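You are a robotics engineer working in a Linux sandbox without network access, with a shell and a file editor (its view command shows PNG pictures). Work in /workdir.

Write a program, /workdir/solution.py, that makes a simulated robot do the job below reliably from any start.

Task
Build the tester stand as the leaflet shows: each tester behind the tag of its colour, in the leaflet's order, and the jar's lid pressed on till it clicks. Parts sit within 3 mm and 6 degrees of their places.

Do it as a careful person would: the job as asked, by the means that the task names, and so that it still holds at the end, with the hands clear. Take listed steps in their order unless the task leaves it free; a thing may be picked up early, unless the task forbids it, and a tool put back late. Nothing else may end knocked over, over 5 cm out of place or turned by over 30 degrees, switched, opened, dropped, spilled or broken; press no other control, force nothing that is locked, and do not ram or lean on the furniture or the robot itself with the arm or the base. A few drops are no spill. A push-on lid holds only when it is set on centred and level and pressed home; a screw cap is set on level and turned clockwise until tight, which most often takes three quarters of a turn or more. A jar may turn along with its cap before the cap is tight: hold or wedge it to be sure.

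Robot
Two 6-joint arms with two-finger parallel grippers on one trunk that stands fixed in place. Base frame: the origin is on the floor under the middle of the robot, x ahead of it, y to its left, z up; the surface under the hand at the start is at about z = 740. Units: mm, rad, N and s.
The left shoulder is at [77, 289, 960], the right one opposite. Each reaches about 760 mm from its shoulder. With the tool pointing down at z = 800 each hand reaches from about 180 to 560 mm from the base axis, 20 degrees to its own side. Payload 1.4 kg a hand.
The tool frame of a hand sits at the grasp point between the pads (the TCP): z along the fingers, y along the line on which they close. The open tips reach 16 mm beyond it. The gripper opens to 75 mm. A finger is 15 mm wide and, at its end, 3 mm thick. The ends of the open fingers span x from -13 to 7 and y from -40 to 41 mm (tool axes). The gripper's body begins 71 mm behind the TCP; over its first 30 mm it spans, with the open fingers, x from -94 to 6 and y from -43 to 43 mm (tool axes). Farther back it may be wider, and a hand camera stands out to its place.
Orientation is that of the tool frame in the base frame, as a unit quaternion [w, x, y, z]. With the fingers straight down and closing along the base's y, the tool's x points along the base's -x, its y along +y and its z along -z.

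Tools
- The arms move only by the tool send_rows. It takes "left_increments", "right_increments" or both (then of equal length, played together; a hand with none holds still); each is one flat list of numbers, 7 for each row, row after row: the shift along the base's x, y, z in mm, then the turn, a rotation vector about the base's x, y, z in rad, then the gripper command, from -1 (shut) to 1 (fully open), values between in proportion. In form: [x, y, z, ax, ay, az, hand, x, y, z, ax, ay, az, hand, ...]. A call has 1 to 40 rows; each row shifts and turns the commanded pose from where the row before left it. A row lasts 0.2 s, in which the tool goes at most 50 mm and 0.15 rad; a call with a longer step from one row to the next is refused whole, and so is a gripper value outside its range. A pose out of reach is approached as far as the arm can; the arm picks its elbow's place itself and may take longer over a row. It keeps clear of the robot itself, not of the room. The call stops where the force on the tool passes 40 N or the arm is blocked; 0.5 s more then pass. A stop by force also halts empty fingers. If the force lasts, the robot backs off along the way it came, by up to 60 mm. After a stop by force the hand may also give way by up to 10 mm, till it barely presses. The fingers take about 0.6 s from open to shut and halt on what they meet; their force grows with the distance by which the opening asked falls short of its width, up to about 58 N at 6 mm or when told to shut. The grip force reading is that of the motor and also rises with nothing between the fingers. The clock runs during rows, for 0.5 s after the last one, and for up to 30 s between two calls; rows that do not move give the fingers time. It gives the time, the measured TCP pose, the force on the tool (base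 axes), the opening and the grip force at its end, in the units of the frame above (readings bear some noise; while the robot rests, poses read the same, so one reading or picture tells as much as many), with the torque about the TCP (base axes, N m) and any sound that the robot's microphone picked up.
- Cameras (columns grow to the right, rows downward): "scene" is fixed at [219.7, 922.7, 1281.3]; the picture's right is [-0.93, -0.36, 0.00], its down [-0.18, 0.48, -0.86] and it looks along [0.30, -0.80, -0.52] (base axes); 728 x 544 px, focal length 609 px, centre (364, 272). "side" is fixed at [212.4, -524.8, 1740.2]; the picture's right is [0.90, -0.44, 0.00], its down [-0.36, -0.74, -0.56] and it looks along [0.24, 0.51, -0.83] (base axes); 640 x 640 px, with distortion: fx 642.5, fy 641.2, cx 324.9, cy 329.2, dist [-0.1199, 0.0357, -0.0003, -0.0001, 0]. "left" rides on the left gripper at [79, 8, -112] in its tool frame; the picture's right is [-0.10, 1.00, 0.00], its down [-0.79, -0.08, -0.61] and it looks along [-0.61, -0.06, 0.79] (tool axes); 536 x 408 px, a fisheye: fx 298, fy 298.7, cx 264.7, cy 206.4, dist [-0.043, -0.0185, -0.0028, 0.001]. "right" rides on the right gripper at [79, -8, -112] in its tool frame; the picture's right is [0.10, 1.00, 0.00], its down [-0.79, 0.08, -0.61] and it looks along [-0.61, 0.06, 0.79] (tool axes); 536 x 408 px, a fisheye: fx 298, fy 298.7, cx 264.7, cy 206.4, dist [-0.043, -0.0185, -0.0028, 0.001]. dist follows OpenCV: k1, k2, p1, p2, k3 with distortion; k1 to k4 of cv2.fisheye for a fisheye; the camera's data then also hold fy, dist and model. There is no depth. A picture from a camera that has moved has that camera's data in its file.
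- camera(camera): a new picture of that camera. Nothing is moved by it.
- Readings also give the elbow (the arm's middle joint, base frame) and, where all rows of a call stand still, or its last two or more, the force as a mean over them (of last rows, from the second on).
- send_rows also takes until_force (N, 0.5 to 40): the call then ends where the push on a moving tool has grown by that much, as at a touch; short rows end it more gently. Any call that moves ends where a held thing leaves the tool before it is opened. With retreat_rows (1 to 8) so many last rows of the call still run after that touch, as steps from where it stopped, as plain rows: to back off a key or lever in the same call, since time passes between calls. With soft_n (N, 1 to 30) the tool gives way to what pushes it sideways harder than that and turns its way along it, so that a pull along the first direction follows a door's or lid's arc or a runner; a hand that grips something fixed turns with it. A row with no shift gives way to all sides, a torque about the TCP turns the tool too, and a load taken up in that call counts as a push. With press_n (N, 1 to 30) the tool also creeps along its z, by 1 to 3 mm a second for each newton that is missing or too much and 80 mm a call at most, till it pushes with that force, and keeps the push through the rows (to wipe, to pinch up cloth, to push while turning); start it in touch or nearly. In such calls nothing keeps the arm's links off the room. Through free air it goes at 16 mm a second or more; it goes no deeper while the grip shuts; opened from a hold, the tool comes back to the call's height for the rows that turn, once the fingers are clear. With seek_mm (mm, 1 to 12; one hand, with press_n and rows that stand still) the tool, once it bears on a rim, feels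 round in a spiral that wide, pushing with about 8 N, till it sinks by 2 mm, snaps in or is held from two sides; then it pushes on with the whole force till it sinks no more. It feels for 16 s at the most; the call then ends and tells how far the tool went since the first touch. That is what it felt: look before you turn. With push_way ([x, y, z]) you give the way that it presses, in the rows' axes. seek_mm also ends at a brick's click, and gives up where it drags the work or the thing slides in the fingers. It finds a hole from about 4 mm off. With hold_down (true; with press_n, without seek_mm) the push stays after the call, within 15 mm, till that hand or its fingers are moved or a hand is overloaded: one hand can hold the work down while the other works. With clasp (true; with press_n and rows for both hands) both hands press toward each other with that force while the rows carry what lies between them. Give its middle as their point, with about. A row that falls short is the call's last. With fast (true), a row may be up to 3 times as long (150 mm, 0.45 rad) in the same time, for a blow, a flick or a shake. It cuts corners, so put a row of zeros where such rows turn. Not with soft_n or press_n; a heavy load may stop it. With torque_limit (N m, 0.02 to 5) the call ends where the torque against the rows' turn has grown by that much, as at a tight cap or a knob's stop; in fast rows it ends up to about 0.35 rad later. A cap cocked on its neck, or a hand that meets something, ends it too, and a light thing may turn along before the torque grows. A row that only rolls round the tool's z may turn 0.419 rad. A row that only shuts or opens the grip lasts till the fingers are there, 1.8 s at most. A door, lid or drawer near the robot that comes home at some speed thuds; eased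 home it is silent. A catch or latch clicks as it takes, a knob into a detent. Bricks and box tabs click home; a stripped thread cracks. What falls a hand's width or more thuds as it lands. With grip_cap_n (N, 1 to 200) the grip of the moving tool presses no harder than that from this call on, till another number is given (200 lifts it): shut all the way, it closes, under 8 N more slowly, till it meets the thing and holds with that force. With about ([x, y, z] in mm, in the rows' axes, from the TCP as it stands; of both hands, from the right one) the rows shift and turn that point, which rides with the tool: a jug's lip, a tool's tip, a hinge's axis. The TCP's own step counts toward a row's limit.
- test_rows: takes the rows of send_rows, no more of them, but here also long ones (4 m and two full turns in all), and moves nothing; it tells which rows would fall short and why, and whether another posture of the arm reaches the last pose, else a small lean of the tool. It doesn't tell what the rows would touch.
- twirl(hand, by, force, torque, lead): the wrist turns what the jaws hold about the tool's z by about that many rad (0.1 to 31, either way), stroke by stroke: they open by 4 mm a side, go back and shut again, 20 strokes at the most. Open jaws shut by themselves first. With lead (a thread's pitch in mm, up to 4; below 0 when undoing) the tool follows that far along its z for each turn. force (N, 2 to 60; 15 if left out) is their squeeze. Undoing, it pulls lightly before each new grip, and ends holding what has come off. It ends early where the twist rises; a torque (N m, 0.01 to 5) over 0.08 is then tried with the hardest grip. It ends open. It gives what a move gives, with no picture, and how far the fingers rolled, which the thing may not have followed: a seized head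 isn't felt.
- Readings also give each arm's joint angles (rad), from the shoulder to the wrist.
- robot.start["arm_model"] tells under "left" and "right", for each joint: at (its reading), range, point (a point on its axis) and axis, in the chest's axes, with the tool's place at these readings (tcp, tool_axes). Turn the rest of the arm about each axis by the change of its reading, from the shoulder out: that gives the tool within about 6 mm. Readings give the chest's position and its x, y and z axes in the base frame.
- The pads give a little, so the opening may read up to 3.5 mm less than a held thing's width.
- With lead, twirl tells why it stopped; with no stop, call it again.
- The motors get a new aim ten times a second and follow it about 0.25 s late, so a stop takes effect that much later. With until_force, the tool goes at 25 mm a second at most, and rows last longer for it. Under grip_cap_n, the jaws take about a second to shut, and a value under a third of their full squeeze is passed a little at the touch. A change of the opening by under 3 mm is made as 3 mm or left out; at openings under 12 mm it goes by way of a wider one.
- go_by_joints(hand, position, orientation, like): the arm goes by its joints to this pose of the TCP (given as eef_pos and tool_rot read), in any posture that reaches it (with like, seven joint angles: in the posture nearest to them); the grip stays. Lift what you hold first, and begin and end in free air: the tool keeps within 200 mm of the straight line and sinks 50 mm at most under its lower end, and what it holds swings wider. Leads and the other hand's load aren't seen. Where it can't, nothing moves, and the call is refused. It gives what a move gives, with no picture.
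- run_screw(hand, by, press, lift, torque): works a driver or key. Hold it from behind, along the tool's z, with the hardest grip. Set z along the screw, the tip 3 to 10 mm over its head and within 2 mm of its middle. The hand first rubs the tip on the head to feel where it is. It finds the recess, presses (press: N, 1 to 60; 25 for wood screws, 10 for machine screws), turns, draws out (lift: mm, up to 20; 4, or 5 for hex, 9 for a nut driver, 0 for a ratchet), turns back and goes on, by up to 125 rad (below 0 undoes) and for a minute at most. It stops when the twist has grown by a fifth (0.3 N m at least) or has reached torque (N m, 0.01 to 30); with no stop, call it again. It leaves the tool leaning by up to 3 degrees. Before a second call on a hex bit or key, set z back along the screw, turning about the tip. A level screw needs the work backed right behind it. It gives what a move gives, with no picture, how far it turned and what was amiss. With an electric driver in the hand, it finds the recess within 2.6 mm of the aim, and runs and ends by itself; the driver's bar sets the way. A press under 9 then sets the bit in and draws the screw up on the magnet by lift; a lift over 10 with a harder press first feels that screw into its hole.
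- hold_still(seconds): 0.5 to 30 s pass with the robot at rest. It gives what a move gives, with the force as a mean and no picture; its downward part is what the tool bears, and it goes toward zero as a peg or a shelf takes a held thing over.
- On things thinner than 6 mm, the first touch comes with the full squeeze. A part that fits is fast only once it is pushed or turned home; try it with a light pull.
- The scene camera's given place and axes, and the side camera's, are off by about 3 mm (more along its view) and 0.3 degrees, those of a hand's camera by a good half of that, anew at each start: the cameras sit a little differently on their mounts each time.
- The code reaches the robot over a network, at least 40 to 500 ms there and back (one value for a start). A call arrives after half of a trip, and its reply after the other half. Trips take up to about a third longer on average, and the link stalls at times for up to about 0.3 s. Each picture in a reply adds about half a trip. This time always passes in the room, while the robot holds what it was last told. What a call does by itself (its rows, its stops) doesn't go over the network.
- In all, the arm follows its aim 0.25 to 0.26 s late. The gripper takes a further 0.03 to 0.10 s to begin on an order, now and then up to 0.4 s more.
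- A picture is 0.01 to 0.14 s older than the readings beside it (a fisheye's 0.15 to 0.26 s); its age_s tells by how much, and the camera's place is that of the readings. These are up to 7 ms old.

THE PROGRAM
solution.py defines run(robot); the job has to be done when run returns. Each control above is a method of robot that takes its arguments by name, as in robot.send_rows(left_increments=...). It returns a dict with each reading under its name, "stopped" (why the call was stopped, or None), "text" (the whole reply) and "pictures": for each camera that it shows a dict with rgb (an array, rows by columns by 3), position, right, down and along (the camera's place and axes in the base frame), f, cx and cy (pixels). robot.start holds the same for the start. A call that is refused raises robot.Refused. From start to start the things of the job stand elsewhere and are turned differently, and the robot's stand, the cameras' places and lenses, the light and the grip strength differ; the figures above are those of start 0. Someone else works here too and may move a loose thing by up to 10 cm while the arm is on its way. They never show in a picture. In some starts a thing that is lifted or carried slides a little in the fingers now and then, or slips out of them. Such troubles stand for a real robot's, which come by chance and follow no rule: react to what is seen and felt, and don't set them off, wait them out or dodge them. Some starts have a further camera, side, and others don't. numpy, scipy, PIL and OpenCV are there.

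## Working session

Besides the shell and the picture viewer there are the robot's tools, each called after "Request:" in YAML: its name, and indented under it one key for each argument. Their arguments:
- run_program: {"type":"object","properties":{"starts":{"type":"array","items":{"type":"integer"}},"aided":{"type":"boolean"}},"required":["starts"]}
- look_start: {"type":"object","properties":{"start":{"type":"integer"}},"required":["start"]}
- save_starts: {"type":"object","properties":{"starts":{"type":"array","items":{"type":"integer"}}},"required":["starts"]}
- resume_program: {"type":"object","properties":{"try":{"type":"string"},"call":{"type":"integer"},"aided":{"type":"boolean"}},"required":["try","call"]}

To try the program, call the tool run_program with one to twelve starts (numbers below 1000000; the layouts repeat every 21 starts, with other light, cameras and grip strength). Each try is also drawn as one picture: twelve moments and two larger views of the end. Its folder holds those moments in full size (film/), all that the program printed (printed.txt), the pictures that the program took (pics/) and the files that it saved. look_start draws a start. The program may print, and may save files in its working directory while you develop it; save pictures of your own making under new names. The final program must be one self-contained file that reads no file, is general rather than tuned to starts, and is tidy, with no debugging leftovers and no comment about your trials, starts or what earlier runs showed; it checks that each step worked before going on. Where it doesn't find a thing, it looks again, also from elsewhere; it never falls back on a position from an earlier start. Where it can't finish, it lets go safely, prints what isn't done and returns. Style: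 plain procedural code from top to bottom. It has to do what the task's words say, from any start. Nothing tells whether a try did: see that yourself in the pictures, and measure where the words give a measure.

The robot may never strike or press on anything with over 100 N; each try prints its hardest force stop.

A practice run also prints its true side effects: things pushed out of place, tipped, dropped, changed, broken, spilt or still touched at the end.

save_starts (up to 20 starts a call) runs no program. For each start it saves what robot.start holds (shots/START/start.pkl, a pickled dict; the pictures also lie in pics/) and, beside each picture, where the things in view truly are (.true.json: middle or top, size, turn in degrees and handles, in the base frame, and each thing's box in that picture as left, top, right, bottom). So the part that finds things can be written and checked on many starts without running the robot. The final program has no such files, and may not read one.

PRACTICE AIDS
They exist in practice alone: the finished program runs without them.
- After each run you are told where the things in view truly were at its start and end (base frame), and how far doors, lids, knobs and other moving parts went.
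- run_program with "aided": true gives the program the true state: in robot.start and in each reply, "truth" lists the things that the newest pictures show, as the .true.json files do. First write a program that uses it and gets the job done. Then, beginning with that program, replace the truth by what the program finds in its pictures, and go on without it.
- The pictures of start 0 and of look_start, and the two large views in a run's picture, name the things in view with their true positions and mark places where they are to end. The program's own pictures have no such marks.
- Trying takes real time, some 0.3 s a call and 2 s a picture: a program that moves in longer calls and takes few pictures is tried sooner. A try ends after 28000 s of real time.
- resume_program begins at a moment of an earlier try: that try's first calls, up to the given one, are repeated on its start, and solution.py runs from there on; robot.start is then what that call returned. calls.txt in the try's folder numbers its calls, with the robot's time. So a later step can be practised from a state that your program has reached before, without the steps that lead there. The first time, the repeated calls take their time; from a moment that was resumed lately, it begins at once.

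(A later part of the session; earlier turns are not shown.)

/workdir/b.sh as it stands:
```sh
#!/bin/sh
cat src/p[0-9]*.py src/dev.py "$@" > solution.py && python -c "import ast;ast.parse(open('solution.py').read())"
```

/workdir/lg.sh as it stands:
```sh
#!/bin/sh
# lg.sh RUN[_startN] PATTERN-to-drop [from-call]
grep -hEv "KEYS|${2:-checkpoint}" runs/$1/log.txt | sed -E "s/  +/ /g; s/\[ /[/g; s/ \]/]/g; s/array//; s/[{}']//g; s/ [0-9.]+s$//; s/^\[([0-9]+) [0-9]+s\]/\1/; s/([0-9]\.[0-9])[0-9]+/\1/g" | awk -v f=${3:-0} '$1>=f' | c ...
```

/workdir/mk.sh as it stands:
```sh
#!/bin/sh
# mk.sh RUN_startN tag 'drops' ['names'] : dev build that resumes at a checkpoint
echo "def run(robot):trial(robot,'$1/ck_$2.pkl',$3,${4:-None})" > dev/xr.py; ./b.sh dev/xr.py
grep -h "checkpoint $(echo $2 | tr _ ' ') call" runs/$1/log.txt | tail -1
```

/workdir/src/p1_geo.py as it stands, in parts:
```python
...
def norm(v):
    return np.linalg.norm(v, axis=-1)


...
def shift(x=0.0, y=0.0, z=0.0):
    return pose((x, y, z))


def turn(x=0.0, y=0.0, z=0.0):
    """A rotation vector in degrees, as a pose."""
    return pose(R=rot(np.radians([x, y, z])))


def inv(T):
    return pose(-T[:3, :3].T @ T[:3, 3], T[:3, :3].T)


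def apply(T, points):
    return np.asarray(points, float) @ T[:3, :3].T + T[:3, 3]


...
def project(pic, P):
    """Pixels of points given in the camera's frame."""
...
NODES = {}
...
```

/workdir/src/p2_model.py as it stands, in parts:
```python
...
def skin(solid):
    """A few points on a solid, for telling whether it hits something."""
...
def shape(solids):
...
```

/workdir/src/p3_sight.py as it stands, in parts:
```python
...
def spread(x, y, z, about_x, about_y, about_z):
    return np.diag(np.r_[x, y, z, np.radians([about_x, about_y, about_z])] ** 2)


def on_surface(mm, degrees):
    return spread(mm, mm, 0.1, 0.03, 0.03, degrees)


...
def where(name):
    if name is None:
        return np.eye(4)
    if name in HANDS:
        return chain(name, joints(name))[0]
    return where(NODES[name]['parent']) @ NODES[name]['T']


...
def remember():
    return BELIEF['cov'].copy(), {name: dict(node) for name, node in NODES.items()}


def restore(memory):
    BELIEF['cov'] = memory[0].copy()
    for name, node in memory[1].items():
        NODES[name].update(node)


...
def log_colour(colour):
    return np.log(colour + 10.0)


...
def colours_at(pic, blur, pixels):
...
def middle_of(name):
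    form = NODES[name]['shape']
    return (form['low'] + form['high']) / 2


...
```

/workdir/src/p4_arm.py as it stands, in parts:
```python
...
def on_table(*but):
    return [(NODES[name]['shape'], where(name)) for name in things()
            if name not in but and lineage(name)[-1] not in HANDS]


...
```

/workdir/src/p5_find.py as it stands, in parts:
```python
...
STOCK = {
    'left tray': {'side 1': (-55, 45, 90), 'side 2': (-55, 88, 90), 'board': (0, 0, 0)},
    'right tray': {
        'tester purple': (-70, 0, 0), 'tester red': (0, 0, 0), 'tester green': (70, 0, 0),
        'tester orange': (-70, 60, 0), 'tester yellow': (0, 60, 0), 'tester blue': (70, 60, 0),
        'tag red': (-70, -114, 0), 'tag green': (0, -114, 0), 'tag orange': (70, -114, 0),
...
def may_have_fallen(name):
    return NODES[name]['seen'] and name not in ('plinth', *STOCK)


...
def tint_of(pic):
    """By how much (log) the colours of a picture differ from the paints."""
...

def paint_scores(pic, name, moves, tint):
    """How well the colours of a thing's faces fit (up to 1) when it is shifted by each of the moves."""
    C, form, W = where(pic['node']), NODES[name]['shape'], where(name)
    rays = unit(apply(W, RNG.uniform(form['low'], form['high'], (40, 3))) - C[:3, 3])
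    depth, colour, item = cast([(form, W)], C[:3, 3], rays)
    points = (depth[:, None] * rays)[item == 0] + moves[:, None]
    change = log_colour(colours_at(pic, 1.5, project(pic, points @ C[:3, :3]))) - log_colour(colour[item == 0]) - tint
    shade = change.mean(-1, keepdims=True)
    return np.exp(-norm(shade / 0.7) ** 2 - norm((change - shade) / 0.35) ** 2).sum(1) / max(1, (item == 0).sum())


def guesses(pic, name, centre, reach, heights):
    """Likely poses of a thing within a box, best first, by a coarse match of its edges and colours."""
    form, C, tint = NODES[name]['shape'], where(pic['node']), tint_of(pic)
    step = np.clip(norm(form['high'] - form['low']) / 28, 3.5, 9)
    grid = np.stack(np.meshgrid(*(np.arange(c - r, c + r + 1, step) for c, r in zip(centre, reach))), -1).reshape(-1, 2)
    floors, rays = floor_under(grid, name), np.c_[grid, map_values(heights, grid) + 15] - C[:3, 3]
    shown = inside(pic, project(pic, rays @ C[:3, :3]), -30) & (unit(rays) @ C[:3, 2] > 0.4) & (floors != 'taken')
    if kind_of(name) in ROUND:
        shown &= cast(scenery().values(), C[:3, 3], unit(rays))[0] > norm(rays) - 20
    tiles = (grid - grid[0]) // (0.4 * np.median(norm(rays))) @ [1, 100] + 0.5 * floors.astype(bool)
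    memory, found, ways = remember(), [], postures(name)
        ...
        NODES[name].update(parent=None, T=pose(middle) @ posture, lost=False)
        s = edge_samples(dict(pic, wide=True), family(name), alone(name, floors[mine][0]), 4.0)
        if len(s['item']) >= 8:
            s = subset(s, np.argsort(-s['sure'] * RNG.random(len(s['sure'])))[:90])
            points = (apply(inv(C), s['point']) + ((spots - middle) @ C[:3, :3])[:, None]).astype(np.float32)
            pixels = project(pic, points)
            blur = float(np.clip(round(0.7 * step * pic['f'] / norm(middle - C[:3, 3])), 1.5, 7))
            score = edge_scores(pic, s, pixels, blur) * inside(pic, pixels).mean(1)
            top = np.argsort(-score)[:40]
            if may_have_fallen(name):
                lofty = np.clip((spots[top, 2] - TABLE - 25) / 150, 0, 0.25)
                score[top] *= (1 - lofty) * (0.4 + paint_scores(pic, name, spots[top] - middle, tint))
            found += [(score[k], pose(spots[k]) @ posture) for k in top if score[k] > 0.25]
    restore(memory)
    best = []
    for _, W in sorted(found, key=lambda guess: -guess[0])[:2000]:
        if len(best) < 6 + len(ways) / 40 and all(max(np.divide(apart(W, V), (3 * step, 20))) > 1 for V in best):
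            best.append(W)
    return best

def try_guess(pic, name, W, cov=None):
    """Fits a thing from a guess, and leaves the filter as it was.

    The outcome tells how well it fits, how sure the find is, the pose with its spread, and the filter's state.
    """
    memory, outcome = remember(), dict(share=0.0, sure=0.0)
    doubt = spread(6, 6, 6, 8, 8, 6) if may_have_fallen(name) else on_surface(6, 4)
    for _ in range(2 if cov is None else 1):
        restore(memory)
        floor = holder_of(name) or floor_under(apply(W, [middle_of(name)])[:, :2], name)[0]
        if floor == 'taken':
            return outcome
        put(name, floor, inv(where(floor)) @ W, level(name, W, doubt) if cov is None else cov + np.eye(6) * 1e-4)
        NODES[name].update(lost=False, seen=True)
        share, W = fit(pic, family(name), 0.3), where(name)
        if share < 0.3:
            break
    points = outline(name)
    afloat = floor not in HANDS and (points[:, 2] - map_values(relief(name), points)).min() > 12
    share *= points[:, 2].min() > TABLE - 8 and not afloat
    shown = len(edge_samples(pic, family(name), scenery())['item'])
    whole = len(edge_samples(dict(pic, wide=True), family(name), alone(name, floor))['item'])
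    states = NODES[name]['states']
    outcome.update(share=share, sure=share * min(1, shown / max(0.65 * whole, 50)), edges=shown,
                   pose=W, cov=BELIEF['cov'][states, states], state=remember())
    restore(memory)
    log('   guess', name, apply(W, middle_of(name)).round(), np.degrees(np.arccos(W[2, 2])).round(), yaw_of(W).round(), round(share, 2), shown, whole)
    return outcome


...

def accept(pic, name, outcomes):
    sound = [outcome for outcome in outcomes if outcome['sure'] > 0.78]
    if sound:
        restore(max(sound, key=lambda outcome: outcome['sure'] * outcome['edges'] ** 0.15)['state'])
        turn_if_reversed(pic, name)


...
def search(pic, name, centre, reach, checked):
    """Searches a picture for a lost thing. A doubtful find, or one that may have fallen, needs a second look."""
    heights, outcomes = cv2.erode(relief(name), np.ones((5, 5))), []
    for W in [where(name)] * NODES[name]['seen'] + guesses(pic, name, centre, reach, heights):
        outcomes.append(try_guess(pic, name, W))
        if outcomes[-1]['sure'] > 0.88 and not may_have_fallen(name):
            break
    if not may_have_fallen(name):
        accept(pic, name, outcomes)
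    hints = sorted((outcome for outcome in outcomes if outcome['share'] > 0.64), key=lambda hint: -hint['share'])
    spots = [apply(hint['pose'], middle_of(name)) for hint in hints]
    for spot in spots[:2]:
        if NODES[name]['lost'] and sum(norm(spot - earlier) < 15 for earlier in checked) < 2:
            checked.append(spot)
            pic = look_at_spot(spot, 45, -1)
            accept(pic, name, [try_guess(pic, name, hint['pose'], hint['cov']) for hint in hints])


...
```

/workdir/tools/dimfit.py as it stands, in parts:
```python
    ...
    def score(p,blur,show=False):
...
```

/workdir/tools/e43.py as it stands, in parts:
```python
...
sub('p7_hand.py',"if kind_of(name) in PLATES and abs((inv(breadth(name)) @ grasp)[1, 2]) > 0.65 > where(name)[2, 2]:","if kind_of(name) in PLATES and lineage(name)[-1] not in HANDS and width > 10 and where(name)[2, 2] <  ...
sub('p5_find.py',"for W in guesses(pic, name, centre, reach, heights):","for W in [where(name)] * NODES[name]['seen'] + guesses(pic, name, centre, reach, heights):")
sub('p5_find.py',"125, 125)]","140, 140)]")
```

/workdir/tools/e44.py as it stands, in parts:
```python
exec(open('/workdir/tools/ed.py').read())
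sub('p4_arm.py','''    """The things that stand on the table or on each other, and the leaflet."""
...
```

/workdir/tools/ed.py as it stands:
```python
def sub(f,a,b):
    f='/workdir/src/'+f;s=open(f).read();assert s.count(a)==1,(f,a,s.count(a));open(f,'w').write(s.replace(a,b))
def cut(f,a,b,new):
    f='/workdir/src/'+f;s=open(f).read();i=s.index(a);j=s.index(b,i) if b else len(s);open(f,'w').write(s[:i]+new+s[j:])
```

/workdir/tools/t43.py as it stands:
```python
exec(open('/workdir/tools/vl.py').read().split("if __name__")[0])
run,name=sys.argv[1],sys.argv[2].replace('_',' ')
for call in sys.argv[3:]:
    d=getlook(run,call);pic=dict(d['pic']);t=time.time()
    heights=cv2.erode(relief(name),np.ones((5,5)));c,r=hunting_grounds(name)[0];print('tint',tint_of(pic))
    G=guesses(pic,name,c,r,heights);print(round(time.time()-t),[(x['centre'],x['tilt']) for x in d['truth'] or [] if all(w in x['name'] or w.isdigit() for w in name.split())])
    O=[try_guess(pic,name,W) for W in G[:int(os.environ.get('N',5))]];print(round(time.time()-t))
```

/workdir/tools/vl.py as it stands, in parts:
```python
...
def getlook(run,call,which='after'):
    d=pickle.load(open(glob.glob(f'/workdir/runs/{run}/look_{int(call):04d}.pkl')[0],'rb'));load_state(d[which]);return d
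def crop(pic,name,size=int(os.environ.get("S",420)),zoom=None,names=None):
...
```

View /workdir/viz/v.png

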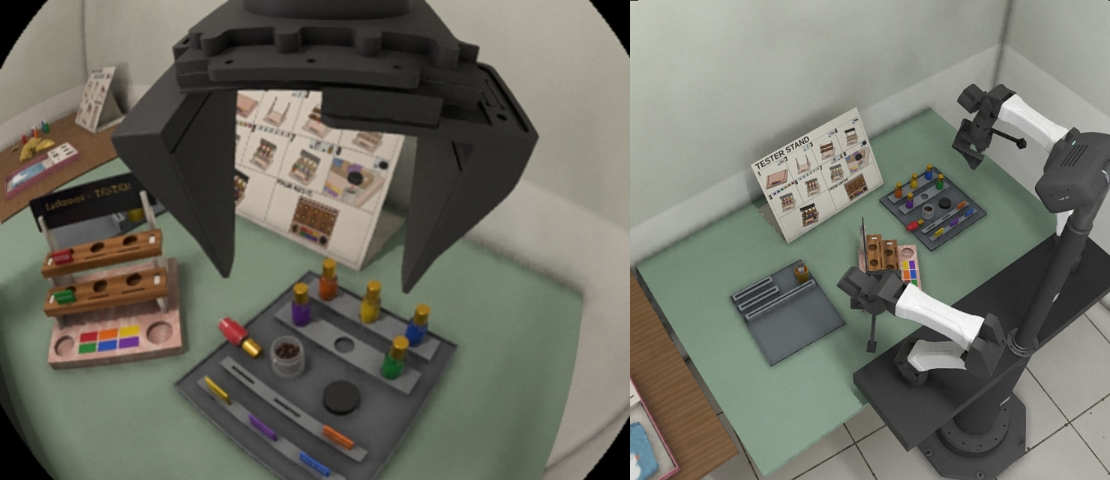

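```bash
cd /workdir; cat > /tmp/t.py <<'E'
exec(open('/workdir/tools/vl.py').read().split("if __name__")[0])
d=getlook('034_start24',541);pic=dict(d['pic']);a=crop(pic,'board',330,names=['board']);name='tester red';ims=[a]
best=[]
for yaw in range(0,360,30):
    W=shift(508,-67,760)@turn(z=yaw)@turn(x=99)@shift(*-middle_of(name))
    if W[1,2]<-0.8:best.append(try_guess(pic,name,W))
o=max(best,key=lambda o:o['sure']);restore(o['state']);ims.append(crop(pic,name,330,names=[name]))
cv2.imwrite('viz/v.png',np.hstack(ims))
E
python /tmp/t.py; grep -E "^\[541 " runs/034_start24/log.txt | cut -c10-90
```

```text
   guess tester red [507. -67. 760.] 99.0 -0.0 0.85 30 30
   guess tester red [507. -67. 760.] 118.0 13.0 0.98 26 26
   guess tester red [507. -66. 759.] 83.0 -6.0 0.82 28 28
] look right {'plinth': 0.83, 'right tray': 0.89} 0.6s
]    guess tester red [ 524. -195.  908.] 17.0 -89.0 0.0 41 41
]    guess tester red [623. -62. 764.] 70.0 -120.0 -1.0 5 22
]    guess tester red [630. -58. 764.] 70.0 -130.0 -1.0 7 20
]    guess tester red [644. -62. 759.] 90.0 -77.0 -1.0 6 21
]    guess tester red [644. -62. 767.] 110.0 30.0 -1.0 9 27
]    guess tester red [609. -72. 783.] 70.0 -120.0 -1.0 8 22
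]    guess tester red [620. -58. 764.] 70.0 -110.0 -1.0 10 24
]    guess tester red [658. -83. 772.] 110.0 -170.0 -1.0 3 13
]    guess tester red [ 609. -265.  770.] 110.0 -120.0 -1.0 9 21
]    guess tester red [634. -79. 770.] 90.0 -82.0 -1.0 5 26
```

View /workdir/viz/v.png

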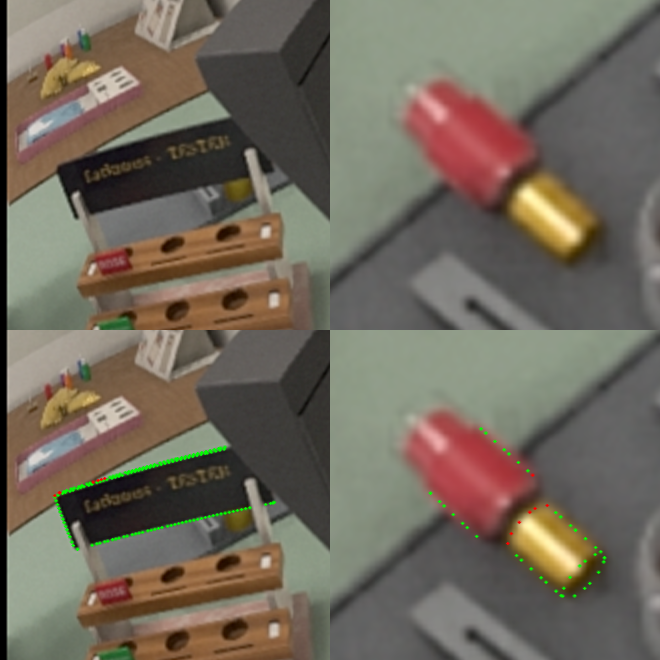

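```bash
cd /workdir; cat > /tmp/e.py <<'E'
exec(open('/workdir/tools/ed.py').read())
sub('p5_find.py',"""def paint_scores(pic, name, moves, tint):""",'''def unexplained(pic):
    """A mask of the pixels that show none of the known parts."""
    mask, to_camera = np.ones(pic['rgb'].shape[:2], np.uint8), inv(where(pic['node']))
    for form, W in on_table('plinth', *STOCK):
        for points in (apply(to_camera @ W, skin(solid)) for solid in form['solids']):
            if (points[:, 2] > 0.3 * norm(points)).all():
                cv2.fillConvexPoly(mask, cv2.convexHull(project(pic, points).astype(np.int32)), 0)
    return mask


def paint_scores(pic, name, moves, tint, mask):''')
sub('p5_find.py',"""    points = (depth[:, None] * rays)[item == 0] + moves[:, None]
    change = log_colour(colours_at(pic, 1.5, project(pic, points @ C[:3, :3]))) - log_colour(colour[item == 0]) - tint
    shade = change.mean(-1, keepdims=True)
    return np.exp(-norm(shade / 0.7) ** 2 - norm((change - shade) / 0.35) ** 2).sum(1) / max(1, (item == 0).sum())
""","""    pixels = project(pic, ((depth[:, None] * rays)[item == 0] + moves[:, None]) @ C[:3, :3])
    change = log_colour(colours_at(pic, 1.5, pixels)) - log_colour(colour[item == 0]) - tint
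    shade = change.mean(-1, keepdims=True)
    column, row = np.clip(pixels.astype(int), 0, np.subtract(mask.shape[::-1], 1)).transpose(2, 0, 1)
    likeness = np.exp(-norm(shade / 0.7) ** 2 - norm((change - shade) / 0.35) ** 2) * mask[row, column]
    return likeness.sum(1) / max(1, (item == 0).sum())
""")
sub('p5_find.py',"form, C, tint = NODES[name]['shape'], where(pic['node']), tint_of(pic)","form, C, tint, mask = NODES[name]['shape'], where(pic['node']), tint_of(pic), unexplained(pic)")
sub('p5_find.py',"(0.4 + paint_scores(pic, name, spots[top] - middle, tint))","(0.3 + paint_scores(pic, name, spots[top] - middle, tint, mask))")
sub('p5_find.py',"""            top = np.argsort(-score)[:40]""","""            top = np.argsort(-score)[:100 if may_have_fallen(name) else 12]""")
sub('p5_find.py',"shown / max(0.65 * whole, 50))","shown / max(0.65 * whole, 50 if cov is None or not fallen else 28))")
sub('p5_find.py',"""    memory, outcome = remember(), dict(share=0.0, sure=0.0)
    doubt = spread(6, 6, 6, 8, 8, 6) if may_have_fallen(name) else on_surface(6, 4)
""","""    memory, outcome, fallen = remember(), dict(share=0.0, sure=0.0), may_have_fallen(name)
    doubt = spread(6, 6, 6, 8, 8, 6) if fallen else on_surface(6, 4)
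""")
sub('p5_find.py',"key=lambda hint: -hint['share'])","key=lambda hint: -merit_of(hint))")
sub('p5_find.py',"key=lambda outcome: outcome['sure'] * outcome['edges'] ** 0.15)","key=merit_of)")
sub('p5_find.py',"def accept(","""def merit_of(outcome):
    return outcome['share'] * outcome['edges'] ** 0.15


def accept(""")
E
python /tmp/e.py; N=4 python tools/t43.py 034_start24 tester_red 541 545 | cut -c1-150; ./mk.sh 034_start24 tester_red_dropped "{'tag orange':[11]}" "['tag orange','tester red']"
```

```text
tint [-0.11 -0.22 -0.22]
7 [([508.0, -67.0, 760.0], 99)]
   guess tester red [672. -72. 763.] 110.0 -170.0 -1.0 3 11
   guess tester red [662. -79. 767.] 110.0 -170.0 -1.0 3 10
   guess tester red [ 609. -177.  824.] 110.0 -180.0 -1.0 13 16
   guess tester red [588. -86. 773.] 110.0 -170.0 -1.0 5 15
7
tint [-0.07 -0.18 -0.18]
7 [([508.0, -67.0, 760.0], 99)]
   guess tester red [507. -68. 760.] 104.0 87.0 0.9 33 33
   guess tester red [508. -71. 758.] 70.0 -113.0 0.92 29 29
   guess tester red [504. -69. 765.] 119.0 112.0 0.88 26 26
   guess tester red [509. -67. 755.] 85.0 -99.0 0.82 32 32
7
[537 636s] == checkpoint tester red dropped call 537
```

```bash
cd /workdir; cat > /tmp/e.py <<'E'
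exec(open('/workdir/tools/ed.py').read())
sub('p5_find.py',"""                score[top] *= (1 - lofty) * (0.3""","""                score[top] *= (1 - lofty) * min(1, s['sure'].sum() / 25) ** 0.5
                score[top] *= (0.3""")
sub('p5_find.py',"score[top] *= (0.3 + paint_scores(pic, name, spots[top] - middle, tint, mask))","score[top] *= 0.3 + paint_scores(pic, name, spots[top] - middle, tint, mask)")
E
python /tmp/e.py; N=3 python tools/t43.py 034_start24 tester_red 541 | cut -c1-150;N=3 python tools/t43.py 034_start24 tag_green 438 | cut -c1-150; ./mk.sh 034_start24 tester_red_dropped "{'tag orange':[11]}" "['tester red']"
```

```text
tint [-0.11 -0.22 -0.22]
8 [([508.0, -67.0, 760.0], 99)]
   guess tester red [641. -58. 759.] 90.0 -72.0 -1.0 7 24
   guess tester red [648. -62. 759.] 90.0 -77.0 -1.0 6 21
   guess tester red [641. -65. 766.] 90.0 -77.0 -1.0 7 26
8
tint [-0.04 -0.15 -0.14]
10 [([478.0, -143.0, 771.0], 0)]
   guess tag green [ 477. -144.  769.] 6.0 -82.0 0.97 31 31
   guess tag green [ 483. -139.  757.] 1.0 -75.0 0.76 27 27
   guess tag green [ 480. -145.  757.] 36.0 -80.0 0.96 18 18
11
[537 636s] == checkpoint tester red dropped call 537
```

Request:
resume_program:
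  try: "034_start24"
  call: 537
  aided: true

```text
start 24: the program ran to its end; ended at 1615 s after 72 calls; force stops 0; side effects: none; picture: runs/035_start24/film.png
truly, at the start (base frame, mm): pink stone plinth middle [522.0, 127.0, 750.0], turned 37.0 degrees; stepped side middle [578.0, 501.0, 825.0], turned -3.0 degrees; stepped side middle [621.0, 498.0, 825.0], turned -3.0 degrees; wooden step middle [392.0, 457.0, 754.0], turned -93.0 degrees; wooden step middle [468.0, 452.0, 754.0], turned -93.0 degrees; name board middle [530.0, 449.0, 778.0], turned -93.0 degrees; red scent tag middle [471.0, -109.0, 763.0], turned -89.0 degrees; red tester middle [587.0, -177.0, 784.0], turned -89.0 degrees; orange scent tag middle [474.0, -249.0, 763.0], turned -89.0 degrees; orange tester middle [645.0, -106.0, 784.0], turned -89.0 degrees; yellow scent tag middle [431.0, -110.0, 763.0], turned -89.0 degrees; yellow tester middle [647.0, -176.0, 784.0], turned -89.0 degrees; green scent tag middle [473.0, -179.0, 763.0], turned -89.0 degrees; green tester middle [588.0, -247.0, 784.0], turned -89.0 degrees; blue scent tag middle [434.0, -250.0, 763.0], turned -89.0 degrees; blue tester middle [648.0, -246.0, 784.0], turned -89.0 degrees
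truly, at the end (base frame, mm): pink stone plinth middle [398.0, 123.0, 750.0], turned -33.0 degrees; stepped side middle [493.0, 95.0, 825.0], turned -33.0 degrees; stepped side middle [333.0, 198.0, 825.0], turned -33.0 degrees; wooden step middle [421.0, 160.0, 832.0], turned -33.0 degrees; wooden step middle [394.0, 117.0, 798.0], turned -32.0 degrees; name board middle [440.0, 188.0, 905.0], turned -33.0 degrees; red scent tag middle [364.0, 177.0, 846.0], turned -32.0 degrees; red tester middle [376.0, 198.0, 864.0], turned -180.0 degrees; orange scent tag middle [474.0, -249.0, 763.0], turned -89.0 degrees; orange tester middle [645.0, -106.0, 784.0], turned -89.0 degrees; yellow scent tag middle [431.0, -110.0, 763.0], turned -89.0 degrees; yellow tester middle [647.0, -176.0, 784.0], turned -89.0 degrees; green scent tag middle [337.0, 135.0, 812.0], turned -32.0 degrees; green tester middle [588.0, -247.0, 784.0], turned -89.0 degrees; blue scent tag middle [434.0, -250.0, 763.0], turned -89.0 degrees; blue tester middle [648.0, -246.0, 784.0], turned -89.0 degrees
built tester red
```

```bash
cd /workdir; ./lg.sh 035_start24 "checkpoint|watch|relook|inhand|guess|look|relaxed|meeting" 335 | head -40
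```

```text
543 REFOUND tester red True [506. -67. 762.] 100.0 118.0 (([-2.1, -0.3, 1.7]), 99, 13.0)
543 ease -50
543 rescue 9.4
544 PICK right tester red [-6.7 0. 22.4] 70.0 25 0.0
553 shut [2.2 0.0 -1.0 0.0 0.1 -0.0] 24.2
555 HAND OVER right [373.1 -83.5 958.4 -31.7 -16.3 118.2] [3. -0. 69.3 169.1 -0. -61.5]
568 shut [-0.5 -0.0 -0.2 0.0 -0.2 -0.3] 17.1
572 SET DOWN left [328.6 -31.1 740. 0. 0. 45.]
580 PICK right tester red [-0.3 2.9 69.3] 40.0 18 0.0
589 shut [-0.1 -0.1 1.0 -0.0 -0.1 -0.1] 17.1
602 aimed [0.6 -1.4 -1.2 -0.1 -0.2 -0.0]
603 pressed [-1.6 -2.2 -0.6 -0.2 0.3 0.3] -0.6
609 DONE tester red [-0.0 0.1 -0. 0.6 -1.1 -174.0] lean 0.1 (([-1.3 , 0.9, -0. , -147.]), 0)
```

```bash
cd /workdir; cp -r src bak/src_f; ./b.sh
```

```text
(no output)
```

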